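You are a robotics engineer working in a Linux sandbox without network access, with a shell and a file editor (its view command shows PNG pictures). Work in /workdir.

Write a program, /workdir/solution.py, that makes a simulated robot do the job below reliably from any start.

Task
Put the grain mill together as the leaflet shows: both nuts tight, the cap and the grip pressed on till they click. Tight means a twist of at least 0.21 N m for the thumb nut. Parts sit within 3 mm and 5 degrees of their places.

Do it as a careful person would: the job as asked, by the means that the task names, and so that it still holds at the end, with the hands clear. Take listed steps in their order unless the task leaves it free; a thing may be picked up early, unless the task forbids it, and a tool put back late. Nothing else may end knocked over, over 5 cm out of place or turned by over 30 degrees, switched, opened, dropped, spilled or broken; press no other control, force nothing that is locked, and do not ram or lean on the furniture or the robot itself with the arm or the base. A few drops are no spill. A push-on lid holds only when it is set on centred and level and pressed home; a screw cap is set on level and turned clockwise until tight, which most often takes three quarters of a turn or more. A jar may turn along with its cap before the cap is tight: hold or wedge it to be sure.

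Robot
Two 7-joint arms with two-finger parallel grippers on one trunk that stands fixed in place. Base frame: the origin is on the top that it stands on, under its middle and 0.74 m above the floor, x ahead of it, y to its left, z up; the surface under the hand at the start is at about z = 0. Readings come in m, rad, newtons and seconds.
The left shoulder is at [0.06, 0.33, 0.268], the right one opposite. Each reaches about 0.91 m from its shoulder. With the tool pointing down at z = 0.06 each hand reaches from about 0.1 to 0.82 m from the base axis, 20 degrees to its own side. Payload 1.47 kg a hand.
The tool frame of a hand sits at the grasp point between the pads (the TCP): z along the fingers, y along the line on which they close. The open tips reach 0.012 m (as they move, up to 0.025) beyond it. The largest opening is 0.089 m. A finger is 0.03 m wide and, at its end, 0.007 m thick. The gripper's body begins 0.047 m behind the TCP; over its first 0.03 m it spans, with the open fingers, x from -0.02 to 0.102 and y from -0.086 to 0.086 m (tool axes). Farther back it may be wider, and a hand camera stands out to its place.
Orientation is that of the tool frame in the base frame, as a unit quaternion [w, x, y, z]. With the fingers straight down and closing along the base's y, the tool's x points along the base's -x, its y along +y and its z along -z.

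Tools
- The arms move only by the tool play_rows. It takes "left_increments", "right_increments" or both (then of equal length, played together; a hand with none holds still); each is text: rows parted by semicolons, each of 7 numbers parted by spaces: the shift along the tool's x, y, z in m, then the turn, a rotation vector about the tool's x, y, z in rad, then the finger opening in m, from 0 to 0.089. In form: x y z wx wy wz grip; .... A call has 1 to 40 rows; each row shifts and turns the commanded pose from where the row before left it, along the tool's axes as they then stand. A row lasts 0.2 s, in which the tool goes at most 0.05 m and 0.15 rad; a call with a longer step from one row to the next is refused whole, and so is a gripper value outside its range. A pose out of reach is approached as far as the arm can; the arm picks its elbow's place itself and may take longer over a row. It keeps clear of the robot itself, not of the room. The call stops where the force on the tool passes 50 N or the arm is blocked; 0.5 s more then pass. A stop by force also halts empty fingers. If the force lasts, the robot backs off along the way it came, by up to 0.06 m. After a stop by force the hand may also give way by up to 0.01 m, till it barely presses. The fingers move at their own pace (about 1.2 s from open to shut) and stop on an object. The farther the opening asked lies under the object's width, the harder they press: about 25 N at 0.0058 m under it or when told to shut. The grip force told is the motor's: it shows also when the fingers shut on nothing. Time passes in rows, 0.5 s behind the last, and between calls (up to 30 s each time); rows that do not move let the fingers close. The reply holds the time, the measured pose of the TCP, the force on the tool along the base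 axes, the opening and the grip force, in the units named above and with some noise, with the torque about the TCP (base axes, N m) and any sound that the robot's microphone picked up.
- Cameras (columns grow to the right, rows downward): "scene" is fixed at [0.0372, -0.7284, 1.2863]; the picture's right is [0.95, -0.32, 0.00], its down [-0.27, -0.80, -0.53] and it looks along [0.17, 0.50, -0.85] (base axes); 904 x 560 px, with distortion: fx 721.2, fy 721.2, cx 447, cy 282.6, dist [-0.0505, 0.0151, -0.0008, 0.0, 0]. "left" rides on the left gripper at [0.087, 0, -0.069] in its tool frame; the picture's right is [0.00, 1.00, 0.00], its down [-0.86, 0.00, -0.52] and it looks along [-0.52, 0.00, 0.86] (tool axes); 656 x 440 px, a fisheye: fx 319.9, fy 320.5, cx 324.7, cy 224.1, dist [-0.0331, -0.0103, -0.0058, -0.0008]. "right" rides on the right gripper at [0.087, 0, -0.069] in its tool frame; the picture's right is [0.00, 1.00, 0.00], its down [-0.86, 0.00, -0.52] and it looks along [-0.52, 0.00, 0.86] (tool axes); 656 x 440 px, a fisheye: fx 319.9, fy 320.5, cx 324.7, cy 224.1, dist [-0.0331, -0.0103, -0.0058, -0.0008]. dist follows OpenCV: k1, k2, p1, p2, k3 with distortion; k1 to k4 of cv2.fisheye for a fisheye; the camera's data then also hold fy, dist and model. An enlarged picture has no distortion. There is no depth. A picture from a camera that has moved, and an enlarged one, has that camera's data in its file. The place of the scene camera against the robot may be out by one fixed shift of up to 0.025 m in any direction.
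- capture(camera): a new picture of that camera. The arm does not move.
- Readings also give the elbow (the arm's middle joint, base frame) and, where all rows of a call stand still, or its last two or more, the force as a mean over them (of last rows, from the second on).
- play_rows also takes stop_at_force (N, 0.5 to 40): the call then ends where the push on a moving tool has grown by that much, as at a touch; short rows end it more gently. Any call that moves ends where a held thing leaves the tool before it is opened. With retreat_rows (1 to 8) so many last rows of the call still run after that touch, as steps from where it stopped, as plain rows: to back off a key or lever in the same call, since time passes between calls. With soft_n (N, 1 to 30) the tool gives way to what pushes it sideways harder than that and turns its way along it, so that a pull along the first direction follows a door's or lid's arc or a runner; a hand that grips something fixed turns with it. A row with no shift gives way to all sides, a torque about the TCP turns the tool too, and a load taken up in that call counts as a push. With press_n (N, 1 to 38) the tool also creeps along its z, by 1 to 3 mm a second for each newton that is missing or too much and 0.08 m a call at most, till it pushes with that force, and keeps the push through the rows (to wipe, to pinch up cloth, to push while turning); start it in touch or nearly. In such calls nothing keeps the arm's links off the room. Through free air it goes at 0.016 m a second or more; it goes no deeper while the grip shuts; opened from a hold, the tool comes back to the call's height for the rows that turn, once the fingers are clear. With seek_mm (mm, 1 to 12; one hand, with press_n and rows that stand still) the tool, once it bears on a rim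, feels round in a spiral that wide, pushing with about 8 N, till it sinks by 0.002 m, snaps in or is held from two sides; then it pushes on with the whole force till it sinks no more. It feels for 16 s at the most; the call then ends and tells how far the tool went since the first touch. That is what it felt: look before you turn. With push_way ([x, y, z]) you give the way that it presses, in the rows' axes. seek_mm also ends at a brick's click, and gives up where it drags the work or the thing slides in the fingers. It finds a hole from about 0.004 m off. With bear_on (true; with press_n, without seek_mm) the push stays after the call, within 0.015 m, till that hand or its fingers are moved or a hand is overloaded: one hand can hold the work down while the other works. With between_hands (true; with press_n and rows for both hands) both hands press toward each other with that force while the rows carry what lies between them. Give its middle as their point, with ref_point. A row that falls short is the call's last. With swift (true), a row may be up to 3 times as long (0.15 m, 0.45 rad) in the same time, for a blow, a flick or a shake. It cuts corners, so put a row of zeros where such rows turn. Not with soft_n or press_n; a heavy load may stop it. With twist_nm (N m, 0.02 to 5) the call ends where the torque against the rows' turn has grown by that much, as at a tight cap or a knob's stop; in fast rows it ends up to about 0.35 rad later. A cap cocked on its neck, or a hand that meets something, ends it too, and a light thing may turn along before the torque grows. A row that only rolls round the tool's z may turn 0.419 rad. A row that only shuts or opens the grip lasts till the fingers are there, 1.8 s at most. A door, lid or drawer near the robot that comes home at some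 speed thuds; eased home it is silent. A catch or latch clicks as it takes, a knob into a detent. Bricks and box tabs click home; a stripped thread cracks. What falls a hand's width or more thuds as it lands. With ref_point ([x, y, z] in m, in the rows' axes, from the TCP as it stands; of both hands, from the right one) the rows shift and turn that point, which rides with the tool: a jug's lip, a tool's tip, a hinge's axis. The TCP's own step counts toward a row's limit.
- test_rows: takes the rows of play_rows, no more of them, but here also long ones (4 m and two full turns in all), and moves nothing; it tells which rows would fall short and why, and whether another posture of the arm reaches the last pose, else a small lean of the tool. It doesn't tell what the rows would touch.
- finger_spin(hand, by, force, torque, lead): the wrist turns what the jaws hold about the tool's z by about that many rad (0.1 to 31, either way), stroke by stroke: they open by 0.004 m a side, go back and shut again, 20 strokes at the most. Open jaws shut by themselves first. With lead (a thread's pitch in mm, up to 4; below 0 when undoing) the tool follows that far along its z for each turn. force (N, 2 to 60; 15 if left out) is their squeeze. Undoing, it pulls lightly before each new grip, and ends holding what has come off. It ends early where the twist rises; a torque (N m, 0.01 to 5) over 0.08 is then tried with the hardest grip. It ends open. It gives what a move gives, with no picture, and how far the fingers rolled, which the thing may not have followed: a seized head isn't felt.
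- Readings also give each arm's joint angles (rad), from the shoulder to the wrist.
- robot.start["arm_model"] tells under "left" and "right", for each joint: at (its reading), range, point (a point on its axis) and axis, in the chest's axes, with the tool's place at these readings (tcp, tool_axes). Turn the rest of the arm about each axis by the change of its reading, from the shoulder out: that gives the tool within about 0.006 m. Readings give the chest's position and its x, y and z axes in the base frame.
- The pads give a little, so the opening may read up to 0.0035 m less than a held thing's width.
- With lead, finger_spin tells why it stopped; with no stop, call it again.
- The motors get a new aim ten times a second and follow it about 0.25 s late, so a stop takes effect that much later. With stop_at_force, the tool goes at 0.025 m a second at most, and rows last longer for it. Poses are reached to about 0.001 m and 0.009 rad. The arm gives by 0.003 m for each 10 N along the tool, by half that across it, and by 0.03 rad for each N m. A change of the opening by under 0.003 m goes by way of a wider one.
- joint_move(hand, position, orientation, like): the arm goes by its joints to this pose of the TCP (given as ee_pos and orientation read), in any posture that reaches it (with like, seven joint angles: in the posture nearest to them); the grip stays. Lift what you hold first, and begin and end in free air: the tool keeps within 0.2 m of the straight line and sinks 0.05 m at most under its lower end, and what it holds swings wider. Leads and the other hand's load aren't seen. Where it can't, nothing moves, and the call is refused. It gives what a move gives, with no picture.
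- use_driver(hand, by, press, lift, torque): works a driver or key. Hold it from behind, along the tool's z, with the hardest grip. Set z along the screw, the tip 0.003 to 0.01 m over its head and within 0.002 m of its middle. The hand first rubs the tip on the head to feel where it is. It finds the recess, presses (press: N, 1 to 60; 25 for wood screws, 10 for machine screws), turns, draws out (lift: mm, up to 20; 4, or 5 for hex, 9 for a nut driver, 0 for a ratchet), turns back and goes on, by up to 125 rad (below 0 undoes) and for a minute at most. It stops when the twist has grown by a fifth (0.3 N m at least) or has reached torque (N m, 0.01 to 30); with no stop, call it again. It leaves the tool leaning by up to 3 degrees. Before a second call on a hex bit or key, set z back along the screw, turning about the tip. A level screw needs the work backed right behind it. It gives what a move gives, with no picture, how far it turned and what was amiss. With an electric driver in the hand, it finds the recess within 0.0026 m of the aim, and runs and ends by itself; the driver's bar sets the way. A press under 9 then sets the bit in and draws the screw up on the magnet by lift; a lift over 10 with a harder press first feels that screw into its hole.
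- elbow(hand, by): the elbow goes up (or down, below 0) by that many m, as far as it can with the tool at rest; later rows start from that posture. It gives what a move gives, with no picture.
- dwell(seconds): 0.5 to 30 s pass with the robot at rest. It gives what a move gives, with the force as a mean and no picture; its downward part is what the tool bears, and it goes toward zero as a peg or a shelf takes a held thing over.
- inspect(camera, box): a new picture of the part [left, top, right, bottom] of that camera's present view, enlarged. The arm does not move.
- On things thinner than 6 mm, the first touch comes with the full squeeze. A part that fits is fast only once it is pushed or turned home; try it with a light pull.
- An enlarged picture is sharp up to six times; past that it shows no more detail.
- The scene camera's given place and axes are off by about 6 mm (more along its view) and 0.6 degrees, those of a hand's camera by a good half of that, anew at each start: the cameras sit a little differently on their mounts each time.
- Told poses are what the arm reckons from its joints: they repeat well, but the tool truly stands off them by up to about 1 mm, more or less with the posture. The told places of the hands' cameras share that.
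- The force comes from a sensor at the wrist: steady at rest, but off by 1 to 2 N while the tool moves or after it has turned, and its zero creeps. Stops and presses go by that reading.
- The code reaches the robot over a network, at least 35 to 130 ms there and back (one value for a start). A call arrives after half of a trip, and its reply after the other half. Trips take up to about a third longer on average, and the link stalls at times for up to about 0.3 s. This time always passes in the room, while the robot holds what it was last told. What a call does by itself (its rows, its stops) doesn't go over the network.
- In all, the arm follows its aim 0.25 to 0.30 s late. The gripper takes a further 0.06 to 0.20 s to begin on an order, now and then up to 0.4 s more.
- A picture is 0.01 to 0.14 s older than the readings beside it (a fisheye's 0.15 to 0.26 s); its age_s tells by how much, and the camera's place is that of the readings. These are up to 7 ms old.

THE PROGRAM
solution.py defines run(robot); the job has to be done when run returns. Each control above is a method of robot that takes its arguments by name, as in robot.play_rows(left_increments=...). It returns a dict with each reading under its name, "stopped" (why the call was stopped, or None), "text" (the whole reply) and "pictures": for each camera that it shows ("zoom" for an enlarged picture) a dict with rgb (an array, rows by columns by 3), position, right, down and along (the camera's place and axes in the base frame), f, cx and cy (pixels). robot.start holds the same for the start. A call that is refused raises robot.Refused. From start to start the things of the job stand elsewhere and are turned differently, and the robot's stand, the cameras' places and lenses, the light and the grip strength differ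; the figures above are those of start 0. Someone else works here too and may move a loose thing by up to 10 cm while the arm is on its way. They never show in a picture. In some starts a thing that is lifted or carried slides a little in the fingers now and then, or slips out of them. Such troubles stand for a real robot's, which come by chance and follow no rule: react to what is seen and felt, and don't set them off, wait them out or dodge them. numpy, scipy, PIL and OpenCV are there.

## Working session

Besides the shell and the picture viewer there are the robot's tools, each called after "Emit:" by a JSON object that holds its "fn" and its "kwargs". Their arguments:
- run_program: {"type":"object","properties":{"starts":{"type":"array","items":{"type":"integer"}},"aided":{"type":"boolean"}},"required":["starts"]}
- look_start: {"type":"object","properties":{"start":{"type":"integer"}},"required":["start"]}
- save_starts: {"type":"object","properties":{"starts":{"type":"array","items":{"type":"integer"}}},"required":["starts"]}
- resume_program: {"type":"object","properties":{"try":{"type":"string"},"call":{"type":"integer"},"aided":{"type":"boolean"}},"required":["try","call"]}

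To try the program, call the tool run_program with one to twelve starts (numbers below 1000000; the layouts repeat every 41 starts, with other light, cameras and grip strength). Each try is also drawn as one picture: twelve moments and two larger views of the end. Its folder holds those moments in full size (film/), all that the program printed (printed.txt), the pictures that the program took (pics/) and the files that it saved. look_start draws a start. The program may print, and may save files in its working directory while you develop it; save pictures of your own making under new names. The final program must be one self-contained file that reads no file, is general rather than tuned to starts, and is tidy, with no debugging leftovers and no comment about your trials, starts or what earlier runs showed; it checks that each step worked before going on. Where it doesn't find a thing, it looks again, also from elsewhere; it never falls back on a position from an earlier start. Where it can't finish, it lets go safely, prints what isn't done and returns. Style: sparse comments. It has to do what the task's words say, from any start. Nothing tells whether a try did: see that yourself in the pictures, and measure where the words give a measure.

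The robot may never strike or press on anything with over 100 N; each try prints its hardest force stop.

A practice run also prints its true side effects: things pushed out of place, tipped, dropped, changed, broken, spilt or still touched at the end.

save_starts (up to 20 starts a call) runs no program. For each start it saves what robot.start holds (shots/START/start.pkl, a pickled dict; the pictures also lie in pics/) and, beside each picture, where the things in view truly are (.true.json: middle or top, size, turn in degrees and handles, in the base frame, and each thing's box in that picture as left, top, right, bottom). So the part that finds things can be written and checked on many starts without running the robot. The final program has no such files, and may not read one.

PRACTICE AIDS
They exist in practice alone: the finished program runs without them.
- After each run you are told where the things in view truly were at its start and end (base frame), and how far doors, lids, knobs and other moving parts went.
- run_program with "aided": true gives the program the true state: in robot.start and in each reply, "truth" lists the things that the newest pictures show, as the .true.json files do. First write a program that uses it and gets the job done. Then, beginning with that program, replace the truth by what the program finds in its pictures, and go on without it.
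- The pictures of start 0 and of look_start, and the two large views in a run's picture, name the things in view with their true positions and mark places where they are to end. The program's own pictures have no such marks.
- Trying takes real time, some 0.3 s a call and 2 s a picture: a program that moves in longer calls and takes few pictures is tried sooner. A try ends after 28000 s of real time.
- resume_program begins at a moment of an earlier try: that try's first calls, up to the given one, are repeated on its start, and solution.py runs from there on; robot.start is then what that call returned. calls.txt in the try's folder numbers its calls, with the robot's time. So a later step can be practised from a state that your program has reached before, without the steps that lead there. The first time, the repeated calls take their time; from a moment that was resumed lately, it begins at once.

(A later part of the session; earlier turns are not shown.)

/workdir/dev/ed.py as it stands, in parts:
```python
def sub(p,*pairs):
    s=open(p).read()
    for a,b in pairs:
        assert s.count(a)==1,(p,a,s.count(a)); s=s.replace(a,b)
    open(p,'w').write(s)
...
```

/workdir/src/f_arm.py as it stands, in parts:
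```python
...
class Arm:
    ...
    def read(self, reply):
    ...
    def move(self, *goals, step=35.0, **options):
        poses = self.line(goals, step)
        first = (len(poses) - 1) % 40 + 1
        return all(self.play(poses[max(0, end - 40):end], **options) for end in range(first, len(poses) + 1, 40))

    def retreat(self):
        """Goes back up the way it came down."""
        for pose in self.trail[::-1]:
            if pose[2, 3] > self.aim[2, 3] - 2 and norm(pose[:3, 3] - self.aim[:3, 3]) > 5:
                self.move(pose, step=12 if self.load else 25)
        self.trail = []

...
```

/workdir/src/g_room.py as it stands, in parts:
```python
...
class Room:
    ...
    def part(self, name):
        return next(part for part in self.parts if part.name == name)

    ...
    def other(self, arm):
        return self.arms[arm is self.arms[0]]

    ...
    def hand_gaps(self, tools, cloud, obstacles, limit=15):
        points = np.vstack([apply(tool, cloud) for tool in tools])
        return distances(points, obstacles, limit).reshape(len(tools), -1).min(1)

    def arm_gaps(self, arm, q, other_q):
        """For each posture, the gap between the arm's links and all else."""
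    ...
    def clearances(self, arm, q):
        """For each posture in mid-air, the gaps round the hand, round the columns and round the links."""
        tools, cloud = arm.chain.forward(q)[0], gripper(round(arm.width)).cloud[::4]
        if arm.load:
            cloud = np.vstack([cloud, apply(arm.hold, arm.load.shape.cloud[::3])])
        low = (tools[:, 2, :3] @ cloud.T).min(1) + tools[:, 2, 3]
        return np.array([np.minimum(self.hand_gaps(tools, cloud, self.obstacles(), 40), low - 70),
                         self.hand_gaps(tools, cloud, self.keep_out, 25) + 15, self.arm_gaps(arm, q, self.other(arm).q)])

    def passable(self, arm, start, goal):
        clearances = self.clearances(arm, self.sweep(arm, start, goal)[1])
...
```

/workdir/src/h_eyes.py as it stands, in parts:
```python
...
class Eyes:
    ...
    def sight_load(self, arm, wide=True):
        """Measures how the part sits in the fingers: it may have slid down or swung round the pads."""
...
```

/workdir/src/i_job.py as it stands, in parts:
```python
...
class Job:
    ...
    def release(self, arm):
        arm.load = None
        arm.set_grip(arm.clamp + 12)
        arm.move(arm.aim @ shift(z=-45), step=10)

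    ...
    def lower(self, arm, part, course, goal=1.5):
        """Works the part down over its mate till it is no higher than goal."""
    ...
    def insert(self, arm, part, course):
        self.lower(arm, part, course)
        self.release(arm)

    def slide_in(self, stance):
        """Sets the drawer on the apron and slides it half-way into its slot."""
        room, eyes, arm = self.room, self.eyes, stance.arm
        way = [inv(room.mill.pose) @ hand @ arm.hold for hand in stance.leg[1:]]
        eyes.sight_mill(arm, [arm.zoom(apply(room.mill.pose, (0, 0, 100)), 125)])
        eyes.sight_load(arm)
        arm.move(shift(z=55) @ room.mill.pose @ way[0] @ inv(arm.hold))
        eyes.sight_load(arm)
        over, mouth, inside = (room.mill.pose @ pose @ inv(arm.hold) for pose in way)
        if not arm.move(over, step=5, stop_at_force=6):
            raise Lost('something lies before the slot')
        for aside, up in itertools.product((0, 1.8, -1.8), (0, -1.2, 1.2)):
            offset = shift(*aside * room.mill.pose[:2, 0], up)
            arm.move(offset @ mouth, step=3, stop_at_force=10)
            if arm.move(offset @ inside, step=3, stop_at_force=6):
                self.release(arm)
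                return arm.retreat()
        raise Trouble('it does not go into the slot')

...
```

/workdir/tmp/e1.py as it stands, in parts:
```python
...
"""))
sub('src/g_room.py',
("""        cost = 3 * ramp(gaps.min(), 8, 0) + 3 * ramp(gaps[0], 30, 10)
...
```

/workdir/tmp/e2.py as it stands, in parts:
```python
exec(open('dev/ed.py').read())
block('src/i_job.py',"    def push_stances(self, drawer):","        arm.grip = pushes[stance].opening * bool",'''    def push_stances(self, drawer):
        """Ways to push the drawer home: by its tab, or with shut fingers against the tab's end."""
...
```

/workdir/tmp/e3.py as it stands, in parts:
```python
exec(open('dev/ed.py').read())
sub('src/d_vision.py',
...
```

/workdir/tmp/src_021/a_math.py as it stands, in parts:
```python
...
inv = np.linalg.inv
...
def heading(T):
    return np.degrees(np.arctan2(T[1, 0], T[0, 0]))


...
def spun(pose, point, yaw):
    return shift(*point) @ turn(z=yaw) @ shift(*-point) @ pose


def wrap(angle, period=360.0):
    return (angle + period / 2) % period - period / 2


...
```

```bash
cd /workdir; cat > tmp/e4.py <<'E'
exec(open('dev/ed.py').read())
sub('src/g_room.py',
("""                         self.hand_gaps(tools, cloud, self.keep_out, 25) + 15, self.arm_gaps(arm, q, self.other(arm).q)])
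""","""                         self.hand_gaps(tools, cloud, self.keep_out, 25) + 15,
                         self.arm_gaps(arm, q, self.other(arm).q)])
"""))
sub('src/i_job.py',
("""        self.lower(arm, part, course)
        self.release(arm)
""","""        self.lower(arm, part, course)
        if part.name == 'crank':
            pose = arm.aim @ arm.hold
            askew = wrap(heading(pose) - heading(self.room.mill.pose))
            arm.move(spun(arm.aim, pose[:3, 3], -askew), stop_at_force=4)
        self.release(arm)
"""),
("""        over, mouth, inside = (room.mill.pose @ pose @ inv(arm.hold) for pose in way)
        if not arm.move(over, step=5, stop_at_force=6):
""","""        over, mouth, inside = room.mill.pose @ way
        if not arm.move(over @ inv(arm.hold), step=5, stop_at_force=6):
"""),
("""            arm.move(offset @ mouth, step=3, stop_at_force=10)
            if arm.move(offset @ inside, step=3, stop_at_force=6):
                self.release(arm)
                return arm.retreat()
""","""            arm.move(offset @ mouth @ inv(arm.hold), step=3, stop_at_force=10)
            if arm.move(offset @ inside @ inv(arm.hold), step=3, stop_at_force=6):
                self.release(arm)
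                return arm.retreat()
            eyes.sight_load(arm)
"""))
E
python tmp/e4.py; cat tmp/stress2.py tmp/pa.py dev/main_job.py; cat dev/drops.py; python dev/drops.py 'runs/02[23]_*'
```

```text
def _experiment(job, robot):
    room = job.room
    rng = np.random.default_rng(int(abs(robot.start['left_ee_pos'][0]) * 1e4))
    plan = _PLANS[int(rng.integers(len(_PLANS)))] if '_PICK' not in globals() else _PICK(robot)
    drops, old = {room.parts[i]: (n, tilt) for i, n, tilt, _ in plan}, Job.pick
    def pick(j, part, grasp, stance):
        n, tilt = drops.get(part, (0, 0))
        if not n or part is not current:
            return old(j, part, grasp, stance)
        drops[part] = n - 1, tilt
        j.take(part, grasp, stance)
        top, near, hand = stance.leg
        arm = stance.arm
        h = rng.uniform(70, 150) if not tilt else rng.uniform(60, 90)
        arm.move(arm.aim @ inv(hand) @ near, raised(near, hand[2, 3] + h), step=(8, 35))
        for a in rng.permutation([-1, 1]) * rng.uniform(0.5, 1) * tilt if tilt else ():
            goal = arm.aim @ turn(y=a)
            leg = [arm.aim, arm.aim @ turn(y=a / 2), goal]
            q, slack = arm.chain.solve(goal[None], arm.q[None], 20, False)
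            if slack > 0.1 and room.arm_gaps(arm, q, room.other(arm).q) > 30 and room.crowding(leg, OPEN, room.obstacles()) < 1 and arm.reaches(goal):
                arm.move(goal)
                break
        _log('DROP', part.name, round(h), round(lean(arm.pose @ arm.hold)))
        part.pose = None
        part.lose()
        arm.load, arm.grip = None, min(OPEN, arm.clamp + 5)
        if tilt:
            arm.play([arm.aim])
        arm.move(top, step=25)
        arm.trail = []
        raise Lost('it slipped out of the fingers')
    Job.pick = pick
    for i, _, _, fitting in plan:
        trouble, part = None, room.parts[i]
        current = part
        if not fitting and not drops[part][0] and not part.strayed:
            continue
        for _ in range(7):
            try:
                if trouble:
                    job.recover(part, trouble)
                if part.pose is None:
                    print('NOTFOUND', part.name)
                    break
                if not fitting:
                    _log('=====', part.name)
                    job.fetch(part)
                    _log('FETCHED', job.eyes.sight_load(room.active), _tr(part, part.pose))
                    job.let_go()
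                else:
                    job.fit_part(part)
                break
            except Trouble as error:
                trouble = error
            except Exception as error:
                _log(_tb.format_exc())
                print('CRASH', part.name, repr(error)[:80])
                trouble = Lost('crash')
        else:
            print('GAVEUP', part.name, trouble)
            with contextlib.suppress(Trouble):
                job.let_go()
        if fitting and not part.fitted:
            break
        if part.pose is None:
            part.pose = shift(-2000, 0, 0)
    room.go(room.rest(room.active))
    print('END', sum(p.fitted for p in room.parts))

_PLANS = [[(1, 0, 0, True), (2, 0, 0, True), (3, 1, 25, True), (4, 0, 0, True)], [(8, 1, 25, False), (9, 1, 0, False), (10, 1, 0, False)], [(i, 1, 55, False) for i in (13, 11, 15, 14)], [(i, 1, 55, False) for i in (1, 5, 4, 2)]]
_KEYS = {(4118, 2110): 0, (3492, 1776): 0, (3914, 81): 0, (3763, 2708): 1, (3977, 2370): 1, (3857, 723): 2, (3897, -386): 2, (3174, -451): 3}
def _PICK(robot):
    return _PLANS[_KEYS[min(_KEYS, key=lambda k: norm(np.multiply(robot.start['left_ee_pos'][:2], 1e4) - k))]]


def run(robot):
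    _install()
    spy = _Spy(robot)
    resume = globals().get('_RESUME')
    if resume:
        n, start, st = _pk.loads(_zl.decompress(_b64.b64decode(resume)))
        spy.start = dict(start, **{k: v for k, v in robot.start.items() if k != 'pictures'})
        _D['n'] = n
    _pk.dump(dict(spy.start), open('start.pkl', 'wb'))
    job = Job(spy)
    t = time.time()
    try:
        if resume:
            _restore(job.room, st)
        else:
            job.eyes.explore()
        if '_experiment' in globals():
            return _experiment(job, spy)
        job.assemble()
        for arm in job.room.arms:
            job.room.travel(job.room.rest(arm))
    except Exception as e:
        _log(_tb.format_exc())
        print('FAIL', repr(e))
    print('END', round(time.time() - t), sum(p.fitted for p in job.room.parts))
import sys,glob,re
for d in sorted(glob.glob(f'/workdir/runs/{sys.argv[1]}')):
    o=[];last=None
    for l in open(d+'/log.txt'):
        m=re.match(r'\[(\d+) \S+ (DROP|TROUBLE) (.*)',l)
        if not m: continue
        if m[2]=='DROP': o.append([f'{m[1]} {m[3]}']); skip=True; continue
        t=re.search(r"\('(.*?)'\)",m[3])[1]
        if o and skip: skip=False; continue
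        if not o: o.append(['']); skip=False
        o[-1].append(f"{m[1]}:{' '.join(t.split()[-3:])}")
    print(d[-7:]); [print('  ',' '.join(x)) for x in o if len(x)>1]
```

```bash
cd /workdir && ls && cat build.sh && wc -l src/*.py && ./build.sh && python -c "import solution; print('ok')" && wc -l solution.py
```

```text
__pycache__
build.sh
dev
pics
runs
shots
solution.py
src
start0
tmp
#!/bin/bash
# build.sh [dev files...]
cd /workdir; cat src/*.py "$@" > solution.py; python -m py_compile solution.py && wc -l solution.py
    66 src/a_math.py
    97 src/b_shape.py
   385 src/c_parts.py
   238 src/d_vision.py
    59 src/e_kin.py
   150 src/f_arm.py
   253 src/g_room.py
   359 src/h_eyes.py
   488 src/i_job.py
  2095 total
2095 solution.py
ok
2095 solution.py
```

```bash
cd /workdir && cat src/a_math.py src/b_shape.py src/c_parts.py
```

```text
"""Puts the grain mill together. Lengths are in mm, angles in degrees, poses are 4 x 4 matrices."""
import contextlib
import functools
import itertools
import time
from dataclasses import dataclass

import cv2
import numpy as np
from scipy.optimize import least_squares
from scipy.sparse.csgraph import dijkstra
from scipy.spatial import ConvexHull
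from scipy.spatial.transform import Rotation

norm = np.linalg.norm
inv = np.linalg.inv


class Trouble(Exception):
    """A step did not work."""


def shift(x=0.0, y=0.0, z=0.0):
    T = np.eye(4)
    T[:3, 3] = x, y, z
    return T


def turn(x=0.0, y=0.0, z=0.0):
    T = np.eye(4)
    T[:3, :3] = cv2.Rodrigues(np.radians([x, y, z]))[0]
    return T


def twist(v):
    return shift(*v[:3]) @ turn(*v[3:])


def rotvec(T):
    return Rotation.from_matrix(T[:3, :3]).as_rotvec(degrees=True)


def apply(T, points):
    return np.asarray(points, float) @ T[:3, :3].T + T[:3, 3]


def heading(T):
    return np.degrees(np.arctan2(T[1, 0], T[0, 0]))


def lean(T):
    return np.degrees(np.arccos(np.clip(T[2, 2], -1, 1)))


def spun(pose, point, yaw):
    return shift(*point) @ turn(z=yaw) @ shift(*-point) @ pose


def wrap(angle, period=360.0):
    return (angle + period / 2) % period - period / 2


def unit(v):
    return v / np.maximum(norm(v, axis=-1, keepdims=True), 1e-12)


# ---------------------------------------------------------------- shapes

def ring(r, z, x=0.0, y=0.0, n=16):
    a = (np.arange(n) + 0.5) * 2 * np.pi / n
    return np.c_[x + r * np.cos(a), y + r * np.sin(a), np.full(n, z)]


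def corners(xs, ys, zs):
    return np.array(list(itertools.product(xs, ys, zs)), float)


class Shape:
    """The edges by which a thing is seen, and the convex solids that it fills."""

    def __init__(self):
        self.points, self.tangents = np.zeros((0, 3)), np.zeros((0, 3))
        self.flanks = np.zeros((0, 5))
        self.bulges = 0  # so many of the first points show only from above, as the outline
        self.solids, self.facets, self.hull = [], [], np.zeros((0, 3))

    def edge(self, points, tangents):
        self.points = np.vstack([self.points, points])
        self.tangents = np.vstack([self.tangents, unit(np.broadcast_to(tangents, points.shape))])
        return self

    def line(self, a, b, n=8):
        a, b = np.array(a, float), np.array(b, float)
        return self.edge(a + np.linspace(0.12, 0.88, n)[:, None] * (b - a), b - a)

    def circle(self, r, z, x=0.0, y=0.0, n=32):
        return self.edge(ring(r, z, x, y, n), np.cross([0, 0, 1], ring(1, 0, n=n)))

    def frame(self, xs, ys, z, n=8):
        for x, y in zip(xs, ys):
            self.line((x, ys[0], z), (x, ys[1], z), n).line((xs[0], y, z), (xs[1], y, z), n)
        return self

    def solid(self, points):
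        convex = ConvexHull(points)
        self.solids.append(np.unique(convex.equations.round(5), axis=0))
        self.facets.extend(points[convex.simplices])
        self.hull = np.vstack([self.hull, points])
        self.low, self.high = self.hull.min(0), self.hull.max(0)
        self.middle = (self.low + self.high) / 2
        self.radius = norm(self.hull - self.middle, axis=1).max()
        return self

    def box(self, xs, ys, zs, n=0):
        for x, y in itertools.product(xs, ys):
            self.line((x, y, zs[0]), (x, y, zs[1]), n)
        return self.solid(corners(xs, ys, zs))

    def drum(self, r, z0, z1, x=0.0, y=0.0, n=6, top=None):
        top = r if top is None else top
        rows = [(x, y, z0 + k * (z1 - z0), r + k * (top - r), (top - r) / (z1 - z0))
                for k in np.linspace(0.1, 0.9, n)]
        self.flanks = np.vstack([self.flanks, *rows])
        return self.solid(np.vstack([ring(r, z0, x, y), ring(top, z1, x, y)]))

    def outline(self, eye):
        """Edge points and tangents, with the round flanks' outlines as seen from eye."""
        x, y, z, r, slope = self.flanks.T
        far = np.hypot(eye[0] - x, eye[1] - y)
        cosine = (r + slope * (eye[2] - z)) / np.maximum(far, 1e-6)
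        seen = abs(cosine) < 0.9
        points, tangents = [self.points], [self.tangents]
        for side in (1, -1):
            a = np.arctan2(eye[1] - y, eye[0] - x) + side * np.arccos(cosine.clip(-1, 1))
            points.append(np.c_[x + r * np.cos(a), y + r * np.sin(a), z])
            tangents.append(unit(np.c_[slope * np.cos(a), slope * np.sin(a), np.ones(len(a))]))
        shown = np.arange(len(self.points)) >= self.bulges * (eye[2] < np.hypot(*eye[:2]))
        return np.vstack(points), np.vstack(tangents), np.r_[shown, seen, seen]

    def hides(self, eye, points, slack=0.25):
        hidden, rays = np.zeros(len(points), bool), eye - points - 15 * unit(eye - points)
        for planes in self.solids:
            start = points @ planes[:, :3].T + planes[:, 3] + slack
            rate = rays @ planes[:, :3].T
            at = -start / np.where(abs(rate) < 1e-9, 1e-9, rate)
            hidden |= np.where(rate < 0, at, 0).max(1) < np.where(rate >= 0, at, 1).min(1)
        return hidden

    def distance(self, points):
        return np.min([(points @ p[:, :3].T + p[:, 3]).max(1) for p in self.solids], axis=0)

    def cloud(self):
        """Points all over the surface."""
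        points = []
        for facet in self.facets:
            n = int(norm(facet - np.roll(facet, 1, 0), axis=1).max() / 4) + 1
            i, j = np.triu_indices(n + 1)
            points.append(np.c_[i, j - i, n - j] / n @ facet)
        points = np.vstack(points)
        return np.vstack([self.hull, points[np.unique((points / 6).round(), axis=0, return_index=True)[1]]])


# ---------------------------------------------------------------- the gripper

DOWN = np.diag([-1.0, 1.0, -1.0, 1.0])
MOUNT = shift(87, 0, -69) @ turn(y=-31.13) @ turn(z=90)
OPEN = 89.0


def hand_at(point, yaw=0.0, tilt=0.0):
    """Fingers down, the camera toward -x at yaw 0; tilt leans the hand to the camera's side."""
    return shift(*point) @ turn(z=yaw) @ DOWN @ turn(y=-tilt)


def tip_reach(opening):
    return np.sqrt(55 ** 2 - (opening / 2 - 9.5) ** 2) - 30.4


@functools.lru_cache(None)
def gripper(opening):
    """The gripper's solids in the tool frame."""
    pad, tip = opening / 2, tip_reach(opening)
    knuckle = np.interp(opening, [0, 30, 89], [56, 67, 87])
    back = np.interp(opening, [0, 30, 89], [-36, -43, -67])
    cube = shift(92, 0, -83.5) @ turn(y=-31)
    blocks = [np.vstack([corners((-20, 30), (-50, 50), (-47,)), corners((-38, 38), (-44, 44), (-150,))]),
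              corners((-58, -25), (-18, 18), (-122, -82)),
              apply(cube, corners((-13, 13), (-13, 13), (-13, 13))),
              apply(cube, corners((-70, -13), (-6, 6), (-9, 3)))]
    for mirror in np.array([(1, 1, 1), (1, -1, 1)]):
        blocks += [corners((-15.5, 15.5), (pad, pad + 7), (tip - 38, tip)) * mirror,
                   corners((-9, 9), (pad + 7, pad + 14), (tip - 40, tip - 10)) * mirror,
                   np.vstack([corners((-14, 14), (pad + 2, pad + 20), (tip - 39,)),
                              corners((-11, 11), (knuckle - 52, knuckle), (back + 4,))]) * mirror,
                   corners((-8, 8), (45, knuckle), (back - 20, back + 4)) * mirror]
    shape = Shape()
    for block in blocks:
        shape.solid(block)
    return shape


def clasp(width, tip, yaw=0.0, tilt=0.0, x=0.0, y=0.0, inset=9.0):
    """Tool pose for gripping round the upright line at x, y, the fingers' lowest corner at height tip."""
    hand = hand_at((x, y, tip), yaw, tilt) @ shift(-15 * np.sign(tilt), 0, -tip_reach(width))
    return shift(*apply(turn(z=yaw), (-inset * np.sign(tilt), 0, 0))) @ hand


@dataclass(eq=False)
class Grasp:
    pose: np.ndarray
    width: float
    cost: float = 0.0
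    rest: np.ndarray = None  # how the part lies once it is set down, if not in the usual way

    @property
    def opening(self):
        return min(OPEN, round(self.width + 12))


# ---------------------------------------------------------------- the parts
# The mill's frame lies on the table under the spindle: x along the rods, y away from the drawer.

UPRIGHT = np.eye(4)
SIDE, OVER = (0, 90), (0, 180)


@dataclass(eq=False)
class Part:
    name: str
    shape: Shape
    face: float               # height of the face by which it is searched for
    colour: str
    probes: np.ndarray        # points that show that colour
    period: float = 0.0       # turn after which it looks the same; 0 if round
    grasps: list = ()         # with which it can be fitted
    holds: list = ()          # further ones, good for moving it to a better spot
    seat: np.ndarray = None   # its place in the mill's frame
    gates: tuple = (0,)       # heights over the seat at which it meets a step of its mate, highest first
    rests: tuple = (UPRIGHT,)  # how it can lie on the table, the usual way first
    waists: tuple = ()        # where to grip it once it has fallen over, if not round its middle
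    hues: tuple = None        # its colours when it stands, lies and is upside down, if they differ
    mark: tuple = None        # a further colour and its points, where only that tells its two ends apart
    pose: np.ndarray = None   # None while it is missing
    last: np.ndarray = None   # where it lay before it went missing
    strayed: bool = False     # it has gone missing, so it may lie in any way and on anything
    fitted: bool = False

    @property
    def turns(self):
        return [turn(z=a) for a in np.arange(0, 360, self.period or 15)]

    @property
    def vivid(self):
        return self.colour in ('red', 'green')

    def hue(self, pose):
        return self.hues[round(lean(pose) / 90)] if self.hues else self.colour

    def alike(self, pose):
        """The poses in which it looks and lies the same."""
        return [pose @ t for t in self.turns if (pose @ t)[2, :3] @ pose[2, :3] > 0.97]

    def nearest(self, pose, other):
        """Of the poses that look like pose, the one that is turned least against other."""
        return max((pose @ t for t in self.turns), key=lambda p: np.trace(other[:3, :3].T @ p[:3, :3]))

    def lose(self):
        self.last = self.last if self.pose is None else self.pose
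        self.pose, self.fitted, self.strayed = None, False, True

    def bottom(self, pose):
        return apply(pose, self.shape.hull)[:, 2].min()

    def lying(self, x, y, yaw=0.0, rest=None):
        pose = shift(x, y) @ turn(z=yaw) @ (self.rests[0] if rest is None else rest)
        return shift(z=-self.bottom(pose)) @ pose

    def flat(self, pose):
        """Of the ways in which it can lie on the table, the one that is nearest to pose."""
        pairs = itertools.product([pose @ t for t in self.turns], self.rests)
        pose, rest = max(pairs, key=lambda pair: pair[0][2, :3] @ pair[1][2, :3])
        flat = self.lying(0, 0, heading(pose @ inv(rest)), rest)
        return shift(*apply(pose - flat, self.shape.middle)[:2]) @ flat

    def focus(self, pose):
        """The point over its middle at the height of the outline that shows from above."""
        x, y, z = self.shape.cloud.mean(0) * (self.period == 360, self.period == 360, 1)
        return apply(pose, (x, y, self.face if upright(pose) else z if lean(pose) < 135 else 0))

    def spins(self, pose, arc):
        """The pose in all headings, so close together that the rim moves by arc from one to the next."""
        pivot, period = self.focus(pose), self.period if abs(pose[2, 2]) > 0.9 else 360
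        reach = norm((apply(pose, self.shape.hull) - pivot)[:, :2], axis=1).max()
        count = int(np.radians(period) * reach / arc) + 1
        return [spun(pose, pivot, yaw) for yaw in np.linspace(0, period, count, endpoint=False)]

    def girth_grasps(self, waist, axle, toward, floors, cost, rest):
        """The grasp that closes along axle, if it fits. floors: (up, gap) that the fingers keep over the table."""
        hand = shift(*waist)
        hand[:3, :3] = np.c_[np.cross(axle, toward), axle, toward]
        for up, gap in floors:
            tips = apply(hand, corners(both(15.5), (0,), (10,))) @ up
            hand = shift(*up * max(0, (self.shape.hull @ up).min() + gap - tips.min())) @ hand
        x, y, z = apply(inv(hand), self.shape.cloud).T
        across = y[(abs(x) < 15.5) & (abs(y) < 50) & (z < 10)]
        width = np.ptp(across) if len(across) else 0
        if width < 5 or abs(across).max() > 41:
            return []
        pads = [corners(range(-15, 16), (y,), range(10)) for y in (across.min(), across.max())]
        contacts = [pad[self.shape.distance(apply(hand, pad)) < 0.3] for pad in pads]
        bite = min(np.minimum(15.5 - abs(c[:, 0]), 10 - c[:, 2]).max(initial=0) for c in contacts)
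        hand = hand @ shift(0, across.min() + width / 2, 10 - tip_reach(width))
        grasp = Grasp(hand, width, cost + 2 * max(0, 6 - bite), rest)
        gap = gripper(grasp.opening).distance(apply(inv(hand), self.shape.cloud)).min()
        return [grasp] * bool(gap > 1 and bite >= 3)

    def turnings(self, pose):
        """Grasps by which it is tipped a quarter turn toward upright."""
        up, grasps = pose[2, :3] if lean(pose) < 135 else np.array([0, 0, -1.0]), []
        rests = [rest for rest in self.rests if 40 < lean(pose) - lean(rest) < 140]
        for rest, waist, side in itertools.product(rests, self.waists or [self.shape.middle], both(1)):
            axle = unit(np.cross(up, rest[2, :3].round()))
            floors = [(up, 1.5), (rest[2, :3], 1.5 if upright(rest) and self.shape.high[2] > 19 else -4.3)]
            for angle in (36, 45, 54):
                grasps += self.girth_grasps(waist, side * axle, -apply(turn(*axle * angle), up), floors, 0, rest)
        return grasps

    def shiftings(self, pose):
        """Grasps by which it is moved as it lies."""
        up, grasps, rest = pose[2, :3], [], shift(*-self.focus(pose)) @ pose
        axles = [side * unit(axle) for axle in np.cross(up, np.eye(3)) if norm(axle) > 0.7 for side in both(1)]
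        for axle, waist in itertools.product(axles[:4 if up[2] > -0.7 else 1], self.waists or [self.shape.middle]):
            for angle, back in itertools.product((1, -1, 20, -20, 40, -40, 56, -56), (0, 10)):
                point = waist + back * np.sign(angle) * np.cross(axle, up)
                toward = -apply(turn(*axle * angle), up)
                grasps += self.girth_grasps(point, axle, toward, [(up, 1.5)], 14 + back / 5, rest)
        return grasps


def upright(pose):
    return lean(pose) < 40


def fallen(shape, *tips):
    return [turn(*tip) @ shift(*-shape.middle) for tip in tips]


def both(value):
    return -value, value


def sheet(xs, ys, z, n=6):
    return corners(np.linspace(*xs, n), np.linspace(*ys, n), (z,))


def leaning(width, tip, tilts, yaws=(0,), cost=0.0, **where):
    return [Grasp(clasp(width, tip, yaw, tilt, **where), width, cost + abs(tilt) / 10)
            for yaw in yaws for tilt in tilts]


def side_holds(width, tip, top, yaws=(0,)):
    """Grasps for a part that lies close to something; its sides are upright from tip to top."""
    holds = leaning(width, tip, [0], yaws)
    for tilt, (share, cost) in itertools.product((-20, 20, -40, 40, -58), ((0.3, 0), (0.65, 2))):
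        inset = min(32 * share, share * (top - tip) / np.tan(np.radians(abs(tilt))))
        holds += leaning(width, tip, [tilt], yaws, cost, inset=inset)
    return holds


RODS = both(72)
DECK = 62


def make_mill():
    s = Shape().frame(both(94.8), both(65), DECK - 0.3, 16).box(both(95), both(65), (0, DECK - 0.3))
    s.circle(8.15, DECK).box(both(95), (-100, -65), (0, 8)).line((-42, -65, 48), (42, -65, 48))
    for side in both(1):
        s.drum(3.9, DECK, 187, 72 * side, n=12).circle(3.1, 188, 72 * side, n=16)
        s.circle(3.15, DECK, 22 * side, -23.4, 12)
        s.box(both(11), sorted((26.5 * side, 30 * side)), (DECK, DECK + 5))
        s.box(sorted((95 * side, 117 * side)), both(11), (0, 4))
        s.line((42 * side, -65, 8), (42 * side, -65, 48), 5)
    return Part('mill', s, DECK, 'wood', sheet(both(88), both(58), DECK, 8), 360)


def make_rack():
    s = Shape().frame(both(119.2), both(84.5), 8, 16).box(both(119.2), both(84.5), (0, 8))
    s.frame((27.4, 42.5), (-70.8, -48), 26, 3).box((27, 43), (-71, -48), (8, 26))
    for x, y, r, top in ((-40.5, -59.3, 3, 24), (0, 0, 3.5, 24), (75, 0, 3.5, 24), (-85, 0, 11, 34)):
        s.drum(r, 8, top, x, y, n=0)
    for x in both(45):
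        s.box((x - 5, x + 5), (41, 79), (8, 20))
    return Part('rack', s, 8, 'wood', sheet(both(110), (-76, 30), 8, 8), 360,
                mark=('green', sheet(both(60), (54, 66), 31, 4)))


def make_drawer():
    s = Shape().frame(both(40), both(57.7), 36.3, 12).frame(both(35.7), both(53.1), 36.3, 10)
    s.frame(both(40), both(57.6), 0).box(both(40), both(57.6), (0, 36.3))
    s.frame(both(3.9), (-83.6, -57.7), 33.6, 4).box(both(3.9), (-83.6, -57), (13, 33.6))
    grasps = []
    for width, x, cost in ((80.5, 0, 0), (4.5, -37.8, 2), (4.5, 37.8, 2)):
        grasps += leaning(width, 12, (0, -25, 25), both(90), cost, x=x, y=-15, inset=14)
        grasps += leaning(width, 16, (-45, 42), both(90), cost, x=x, y=-15, inset=6)
    return Part('meal drawer', s, 36.3, 'wood', sheet(both(34), both(52), 34), 360, grasps, (),
                shift(0, -2.7, 8), mark=('red', sheet(both(1.5), (-80, -63), 32, 3)))


def make_bush():
    s = Shape().circle(10.55, 24).circle(6.27, 24, n=24).circle(5.3, 23, n=24).circle(7.9, 0, n=24)
    s.drum(10.95, 12, 23).drum(7.92, 0, 12).circle(5.3, 0, n=24).circle(10.95, 12, n=24)
    return Part('bearing bush', s, 24, 'brass', np.vstack([ring(9, 22), ring(9, 14)]), 0,
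                [Grasp(clasp(22, 13.5), 22)], side_holds(22, 8, 23), shift(z=50), (12,),
                (UPRIGHT, *fallen(s, SIDE, OVER, (0, 76))))


def make_bed():
    rim = ring(28.95, 18, n=48)
    curved = rim[abs(rim[:, 1]) < 25]
    s = Shape()
    for z in (0, 18):
        s.circle(11.6, z).edge(curved - (0, 0, z), np.cross([0, 0, 1], curved))
        for y in both(26):
            s.line((-13, y, z), (13, y, z))
    for a, y in itertools.product(range(0, 360, 30), both(0.67)):
        s.line(*apply(turn(z=a) @ shift(18.66, 2.08, 18) @ turn(z=22), [(-5, y, 0), (5, y, 0)]), 2)
    rim[:, 1] = rim[:, 1].clip(-26, 26)
    s.solid(np.vstack([rim, rim - (0, 0, 18)]))
    yaws = range(45, 136, 15)
    grasps = [Grasp(clasp(58, 3, yaw), 58) for yaw in yaws]
    return Part('bed stone', s, 18, 'grey', ring(20, 18), 180, grasps,
                side_holds(58, 2, 16, yaws) + side_holds(52, 2, 16), shift(z=DECK), (12, 5),
                (UPRIGHT, *fallen(s, (90, 0), OVER)))


def make_spindle():
    s = Shape().circle(2.25, 159, n=12).drum(3, 150, 158).box(both(3.5), both(3.5), (121, 147), 8)
    s.drum(5, 74, 119, n=10).box(both(5), both(5), (31, 70), 10)
    s.circle(9.35, 30.4).circle(9.45, 24).drum(9.5, 24, 30.4, n=2).drum(5, 1, 24).circle(5, 1, n=24)
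    s.frame(both(5), both(5), 30.5, 4)
    grasps = leaning(7, 122.5, (0, -20, 20), inset=10)
    return Part('spindle', s, 140, '', corners((0,), (0,), range(5, 150, 6)), 90, grasps, (), shift(z=50), (24,),
                (UPRIGHT, *fallen(s, (0, 93))), [(0, 0, 62), (0, 0, 54), (0, 0, 130)], ('', 'steel'))


def make_runner():
    s = Shape().frame(both(5.28), both(5.28), 20, 6).circle(28.3, 20).circle(28.7, 0).drum(28.95, 0, 19)
    s.circle(29, 7).circle(29, 13).frame(both(5.28), both(5.28), 0, 4)
    for x, y in ((17, 0), (0, 17), (-17, 0), (0, -17)):
        s.circle(3.45, 20, x, y, 8)
    yaws = range(0, 90, 10)
    grasps = [Grasp(clasp(58, 1.5, yaw, 35), 58) for yaw in yaws]
    return Part('runner stone', s, 20, 'wood', np.vstack([ring(24, 18), ring(11, 18)]), 90, grasps,
                side_holds(58, 2, 18, range(0, 90, 15)), shift(z=80.5), (128, 118, 90, 43),
                (UPRIGHT, *fallen(s, SIDE, OVER)), hues=('wood', 'wood', 'grey'))


def make_worm():
    s = Shape().frame(both(5.25), both(5.25), 22).circle(10.95, 22).circle(11.4, 0).drum(11.9, 0, 21)
    yaws = range(0, 90, 10)
    grasps = [Grasp(clasp(23, 1.5, yaw, 33), 23) for yaw in yaws]
    return Part('feed worm', s, 22, 'red', np.vstack([ring(9, 21), ring(9, 10)]), 90, grasps,
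                side_holds(23, 3, 21, range(0, 90, 15)), shift(z=100.5), (108, 98, 70, 23),
                (UPRIGHT, *fallen(s, SIDE)))


def make_case():
    s = Shape().circle(32.85, 54).circle(37.9, 54).circle(38, 0).drum(37.9, 0, 54)
    for side in both(1):
        s.circle(4.65, 8, 72 * side, n=12).line((86 * side, -12, 8), (86 * side, 12, 8), 4)
        s.box(sorted((36 * side, 86 * side)), both(12), (0, 8))
        for y, z in itertools.product(both(12), (0, 8)):
            s.line((36 * side, y, z), (86 * side, y, z), 6)
    grasps = [Grasp(clasp(76, 18, 90, 35, inset=13), 76)]
    probes = np.vstack([ring(35.5, 53), sheet((42, 64), both(7), 7, 3), sheet((-64, -42), both(7), 7, 3)])
    return Part('stone case', s, 54, 'green', probes, 180, grasps,
                side_holds(76, 22, 50, range(0, 180, 15)), shift(z=DECK), (126,))


def make_hopper():
    s = Shape().circle(51.45, 46, n=48).circle(56, 46, n=48).circle(32.5, 0)
    s.drum(37.7, 8, 46, top=55.9, n=10).drum(32.5, 0, 8, n=2)
    wall = shift(51.3, 0, 46) @ turn(y=25.5)
    grasps = [Grasp(wall @ clasp(9, -24, yaw), 9) for yaw in both(90)]
    return Part('grain hopper', s, 46, 'wood', np.vstack([ring(52, 43), ring(40, 32)]), 0, grasps, (),
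                shift(z=108), (101, 8))


def make_pillar(x):
    s = Shape().circle(8.6, 90, n=24).circle(5.63, 90, n=16).circle(4.4, 88.7, n=16).circle(8.8, 0, n=24)
    s.circle(5.63, 0, n=16).circle(4.4, 0, n=16).drum(9, 0, 88.7, n=22)
    grasps = [Grasp(clasp(18, 68) @ shift(aside), 18) for aside in both(4)]
    grasps += leaning(18, 64, both(20), inset=8)
    return Part('pillar', s, 90, '', corners((0,), (0,), range(3, 90, 4)), 0, grasps, (), shift(x, 0, 70), (118,),
                (UPRIGHT, *fallen(s, SIDE)), hues=('', 'steel'))


def make_bridge():
    s = Shape().frame(both(85.8), both(11.9), 12, 10).circle(5.63, 12, n=16).box(both(86), both(12), (0, 12))
    for x, y in zip(RODS, both(11.9)):
        s.circle(4.55, 12, x, n=16).line((-86, y, 12), (86, y, 12), 14).line((-86, y, 0), (86, y, 0), 14)
    grasps = [Grasp(clasp(24, tip, yaw), 24, tip + 2) for yaw in (0, 180) for tip in (-2, 1.5)]
    return Part('bridge bar', s, 12, 'green', sheet(both(80), both(8), 11), 180, grasps, (),
                shift(z=160), (49, 39, 28, 11), waists=[(x, 0, 6) for x in (0, -23, 23)])


def make_nut(x):
    s = Shape().circle(13.4, 15).circle(5.06, 15, n=20).circle(4.35, 14.1, n=20).circle(13.8, 5.2)
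    s.drum(14.1, 5.2, 14.1).drum(7.5, 0, 5.2, n=3).circle(7.1, 0, n=24).circle(5.06, 0, n=20)
    return Part('thumb nut', s, 15, 'brass', np.vstack([ring(11, 14), ring(12, 7)]), 0,
                [Grasp(clasp(28, 2), 28)], side_holds(28, 1.5, 14), shift(x, 0, 172), (16, 8),
                (UPRIGHT, *fallen(s, SIDE, OVER)))


def make_crank():
    s = Shape().frame(both(3.75), both(3.75), 26, 5).circle(10.75, 26).circle(10.6, 0).drum(11, 0, 25.4)
    s.drum(4, 26, 43, 75).circle(3.15, 43.7, 75, n=12).box((0, 85.4), both(7.8), (18.5, 25.5))
    s.line((85.4, -7, 25.5), (85.4, 7, 25.5), 5).frame(both(3.75), both(3.75), 0, 5)
    for y, z in itertools.product(both(7.8), (18.5, 25.5)):
        s.line((8, y, z), (85, y, z), 12)
    grasps = [Grasp(clasp(22, 8, yaw), 22) for yaw in (0, 180)]
    grasps += [Grasp(clasp(15.6, 15, yaw, x=28), 15.6, 1.5) for yaw in (0, 180)]
    holds = leaning(15.6, 12, (-20, 20, -40, 36, -58), (0, 180), x=32, inset=4)
    holds += leaning(8, 27.5, (0, -22, 22, -42), range(0, 360, 20), 4, x=75, inset=5)
    probes = np.vstack([sheet((12, 66), both(4), 25), ring(8, 25, n=8)])
    rests = [turn(y=pitch) @ turn(x=roll) for pitch, roll in ((14, 0), (2.2, 90), (2.2, -90), (-12.1, 180))]
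    waists = [(32, 0, 22), (0, 0, 3), (0, 0, 7), (75, 0, 39), (75, 0, 41), (75, 0, 43)]
    return Part('crank', s, 26, 'red', probes, 360, grasps, holds, shift(z=172), (37, 27), rests, waists)


def make_cap():
    s = Shape().circle(10.8, 14.7, n=48).circle(11, 9.8).circle(10.7, 0).circle(3.2, 0).drum(10.95, 0, 14.7)
    return Part('spindle cap', s, 14.7, 'black', ring(8, 12), 0, [Grasp(clasp(22, 2), 22)],
                side_holds(22, 1.5, 14.7), shift(z=200), (9,), (UPRIGHT, *fallen(s, SIDE, OVER)))


def make_grip():
    s = Shape().circle(14.4, 34).circle(13.7, 41.5)
    s.bulges = len(s.points)
    s.circle(11, 0).circle(5, 0, n=16).circle(11, 17)
    s.drum(11, 0, 17).drum(11, 17, 34, top=14.4).drum(14.4, 34, 41, top=13.8, n=3)
    s.drum(13.8, 41, 46.5, top=11, n=2).drum(11, 46.5, 49, top=4.5, n=2)
    return Part('crank grip', s, 38, 'wood', np.vstack([ring(10, 38), ring(4, 38, n=4)]), 0,
                [Grasp(clasp(28.5, 18), 28.5)], side_holds(28.5, 14, 34), shift(75, 0, 198), (18,),
                (UPRIGHT, *fallen(s, (0, 84.3))))
```

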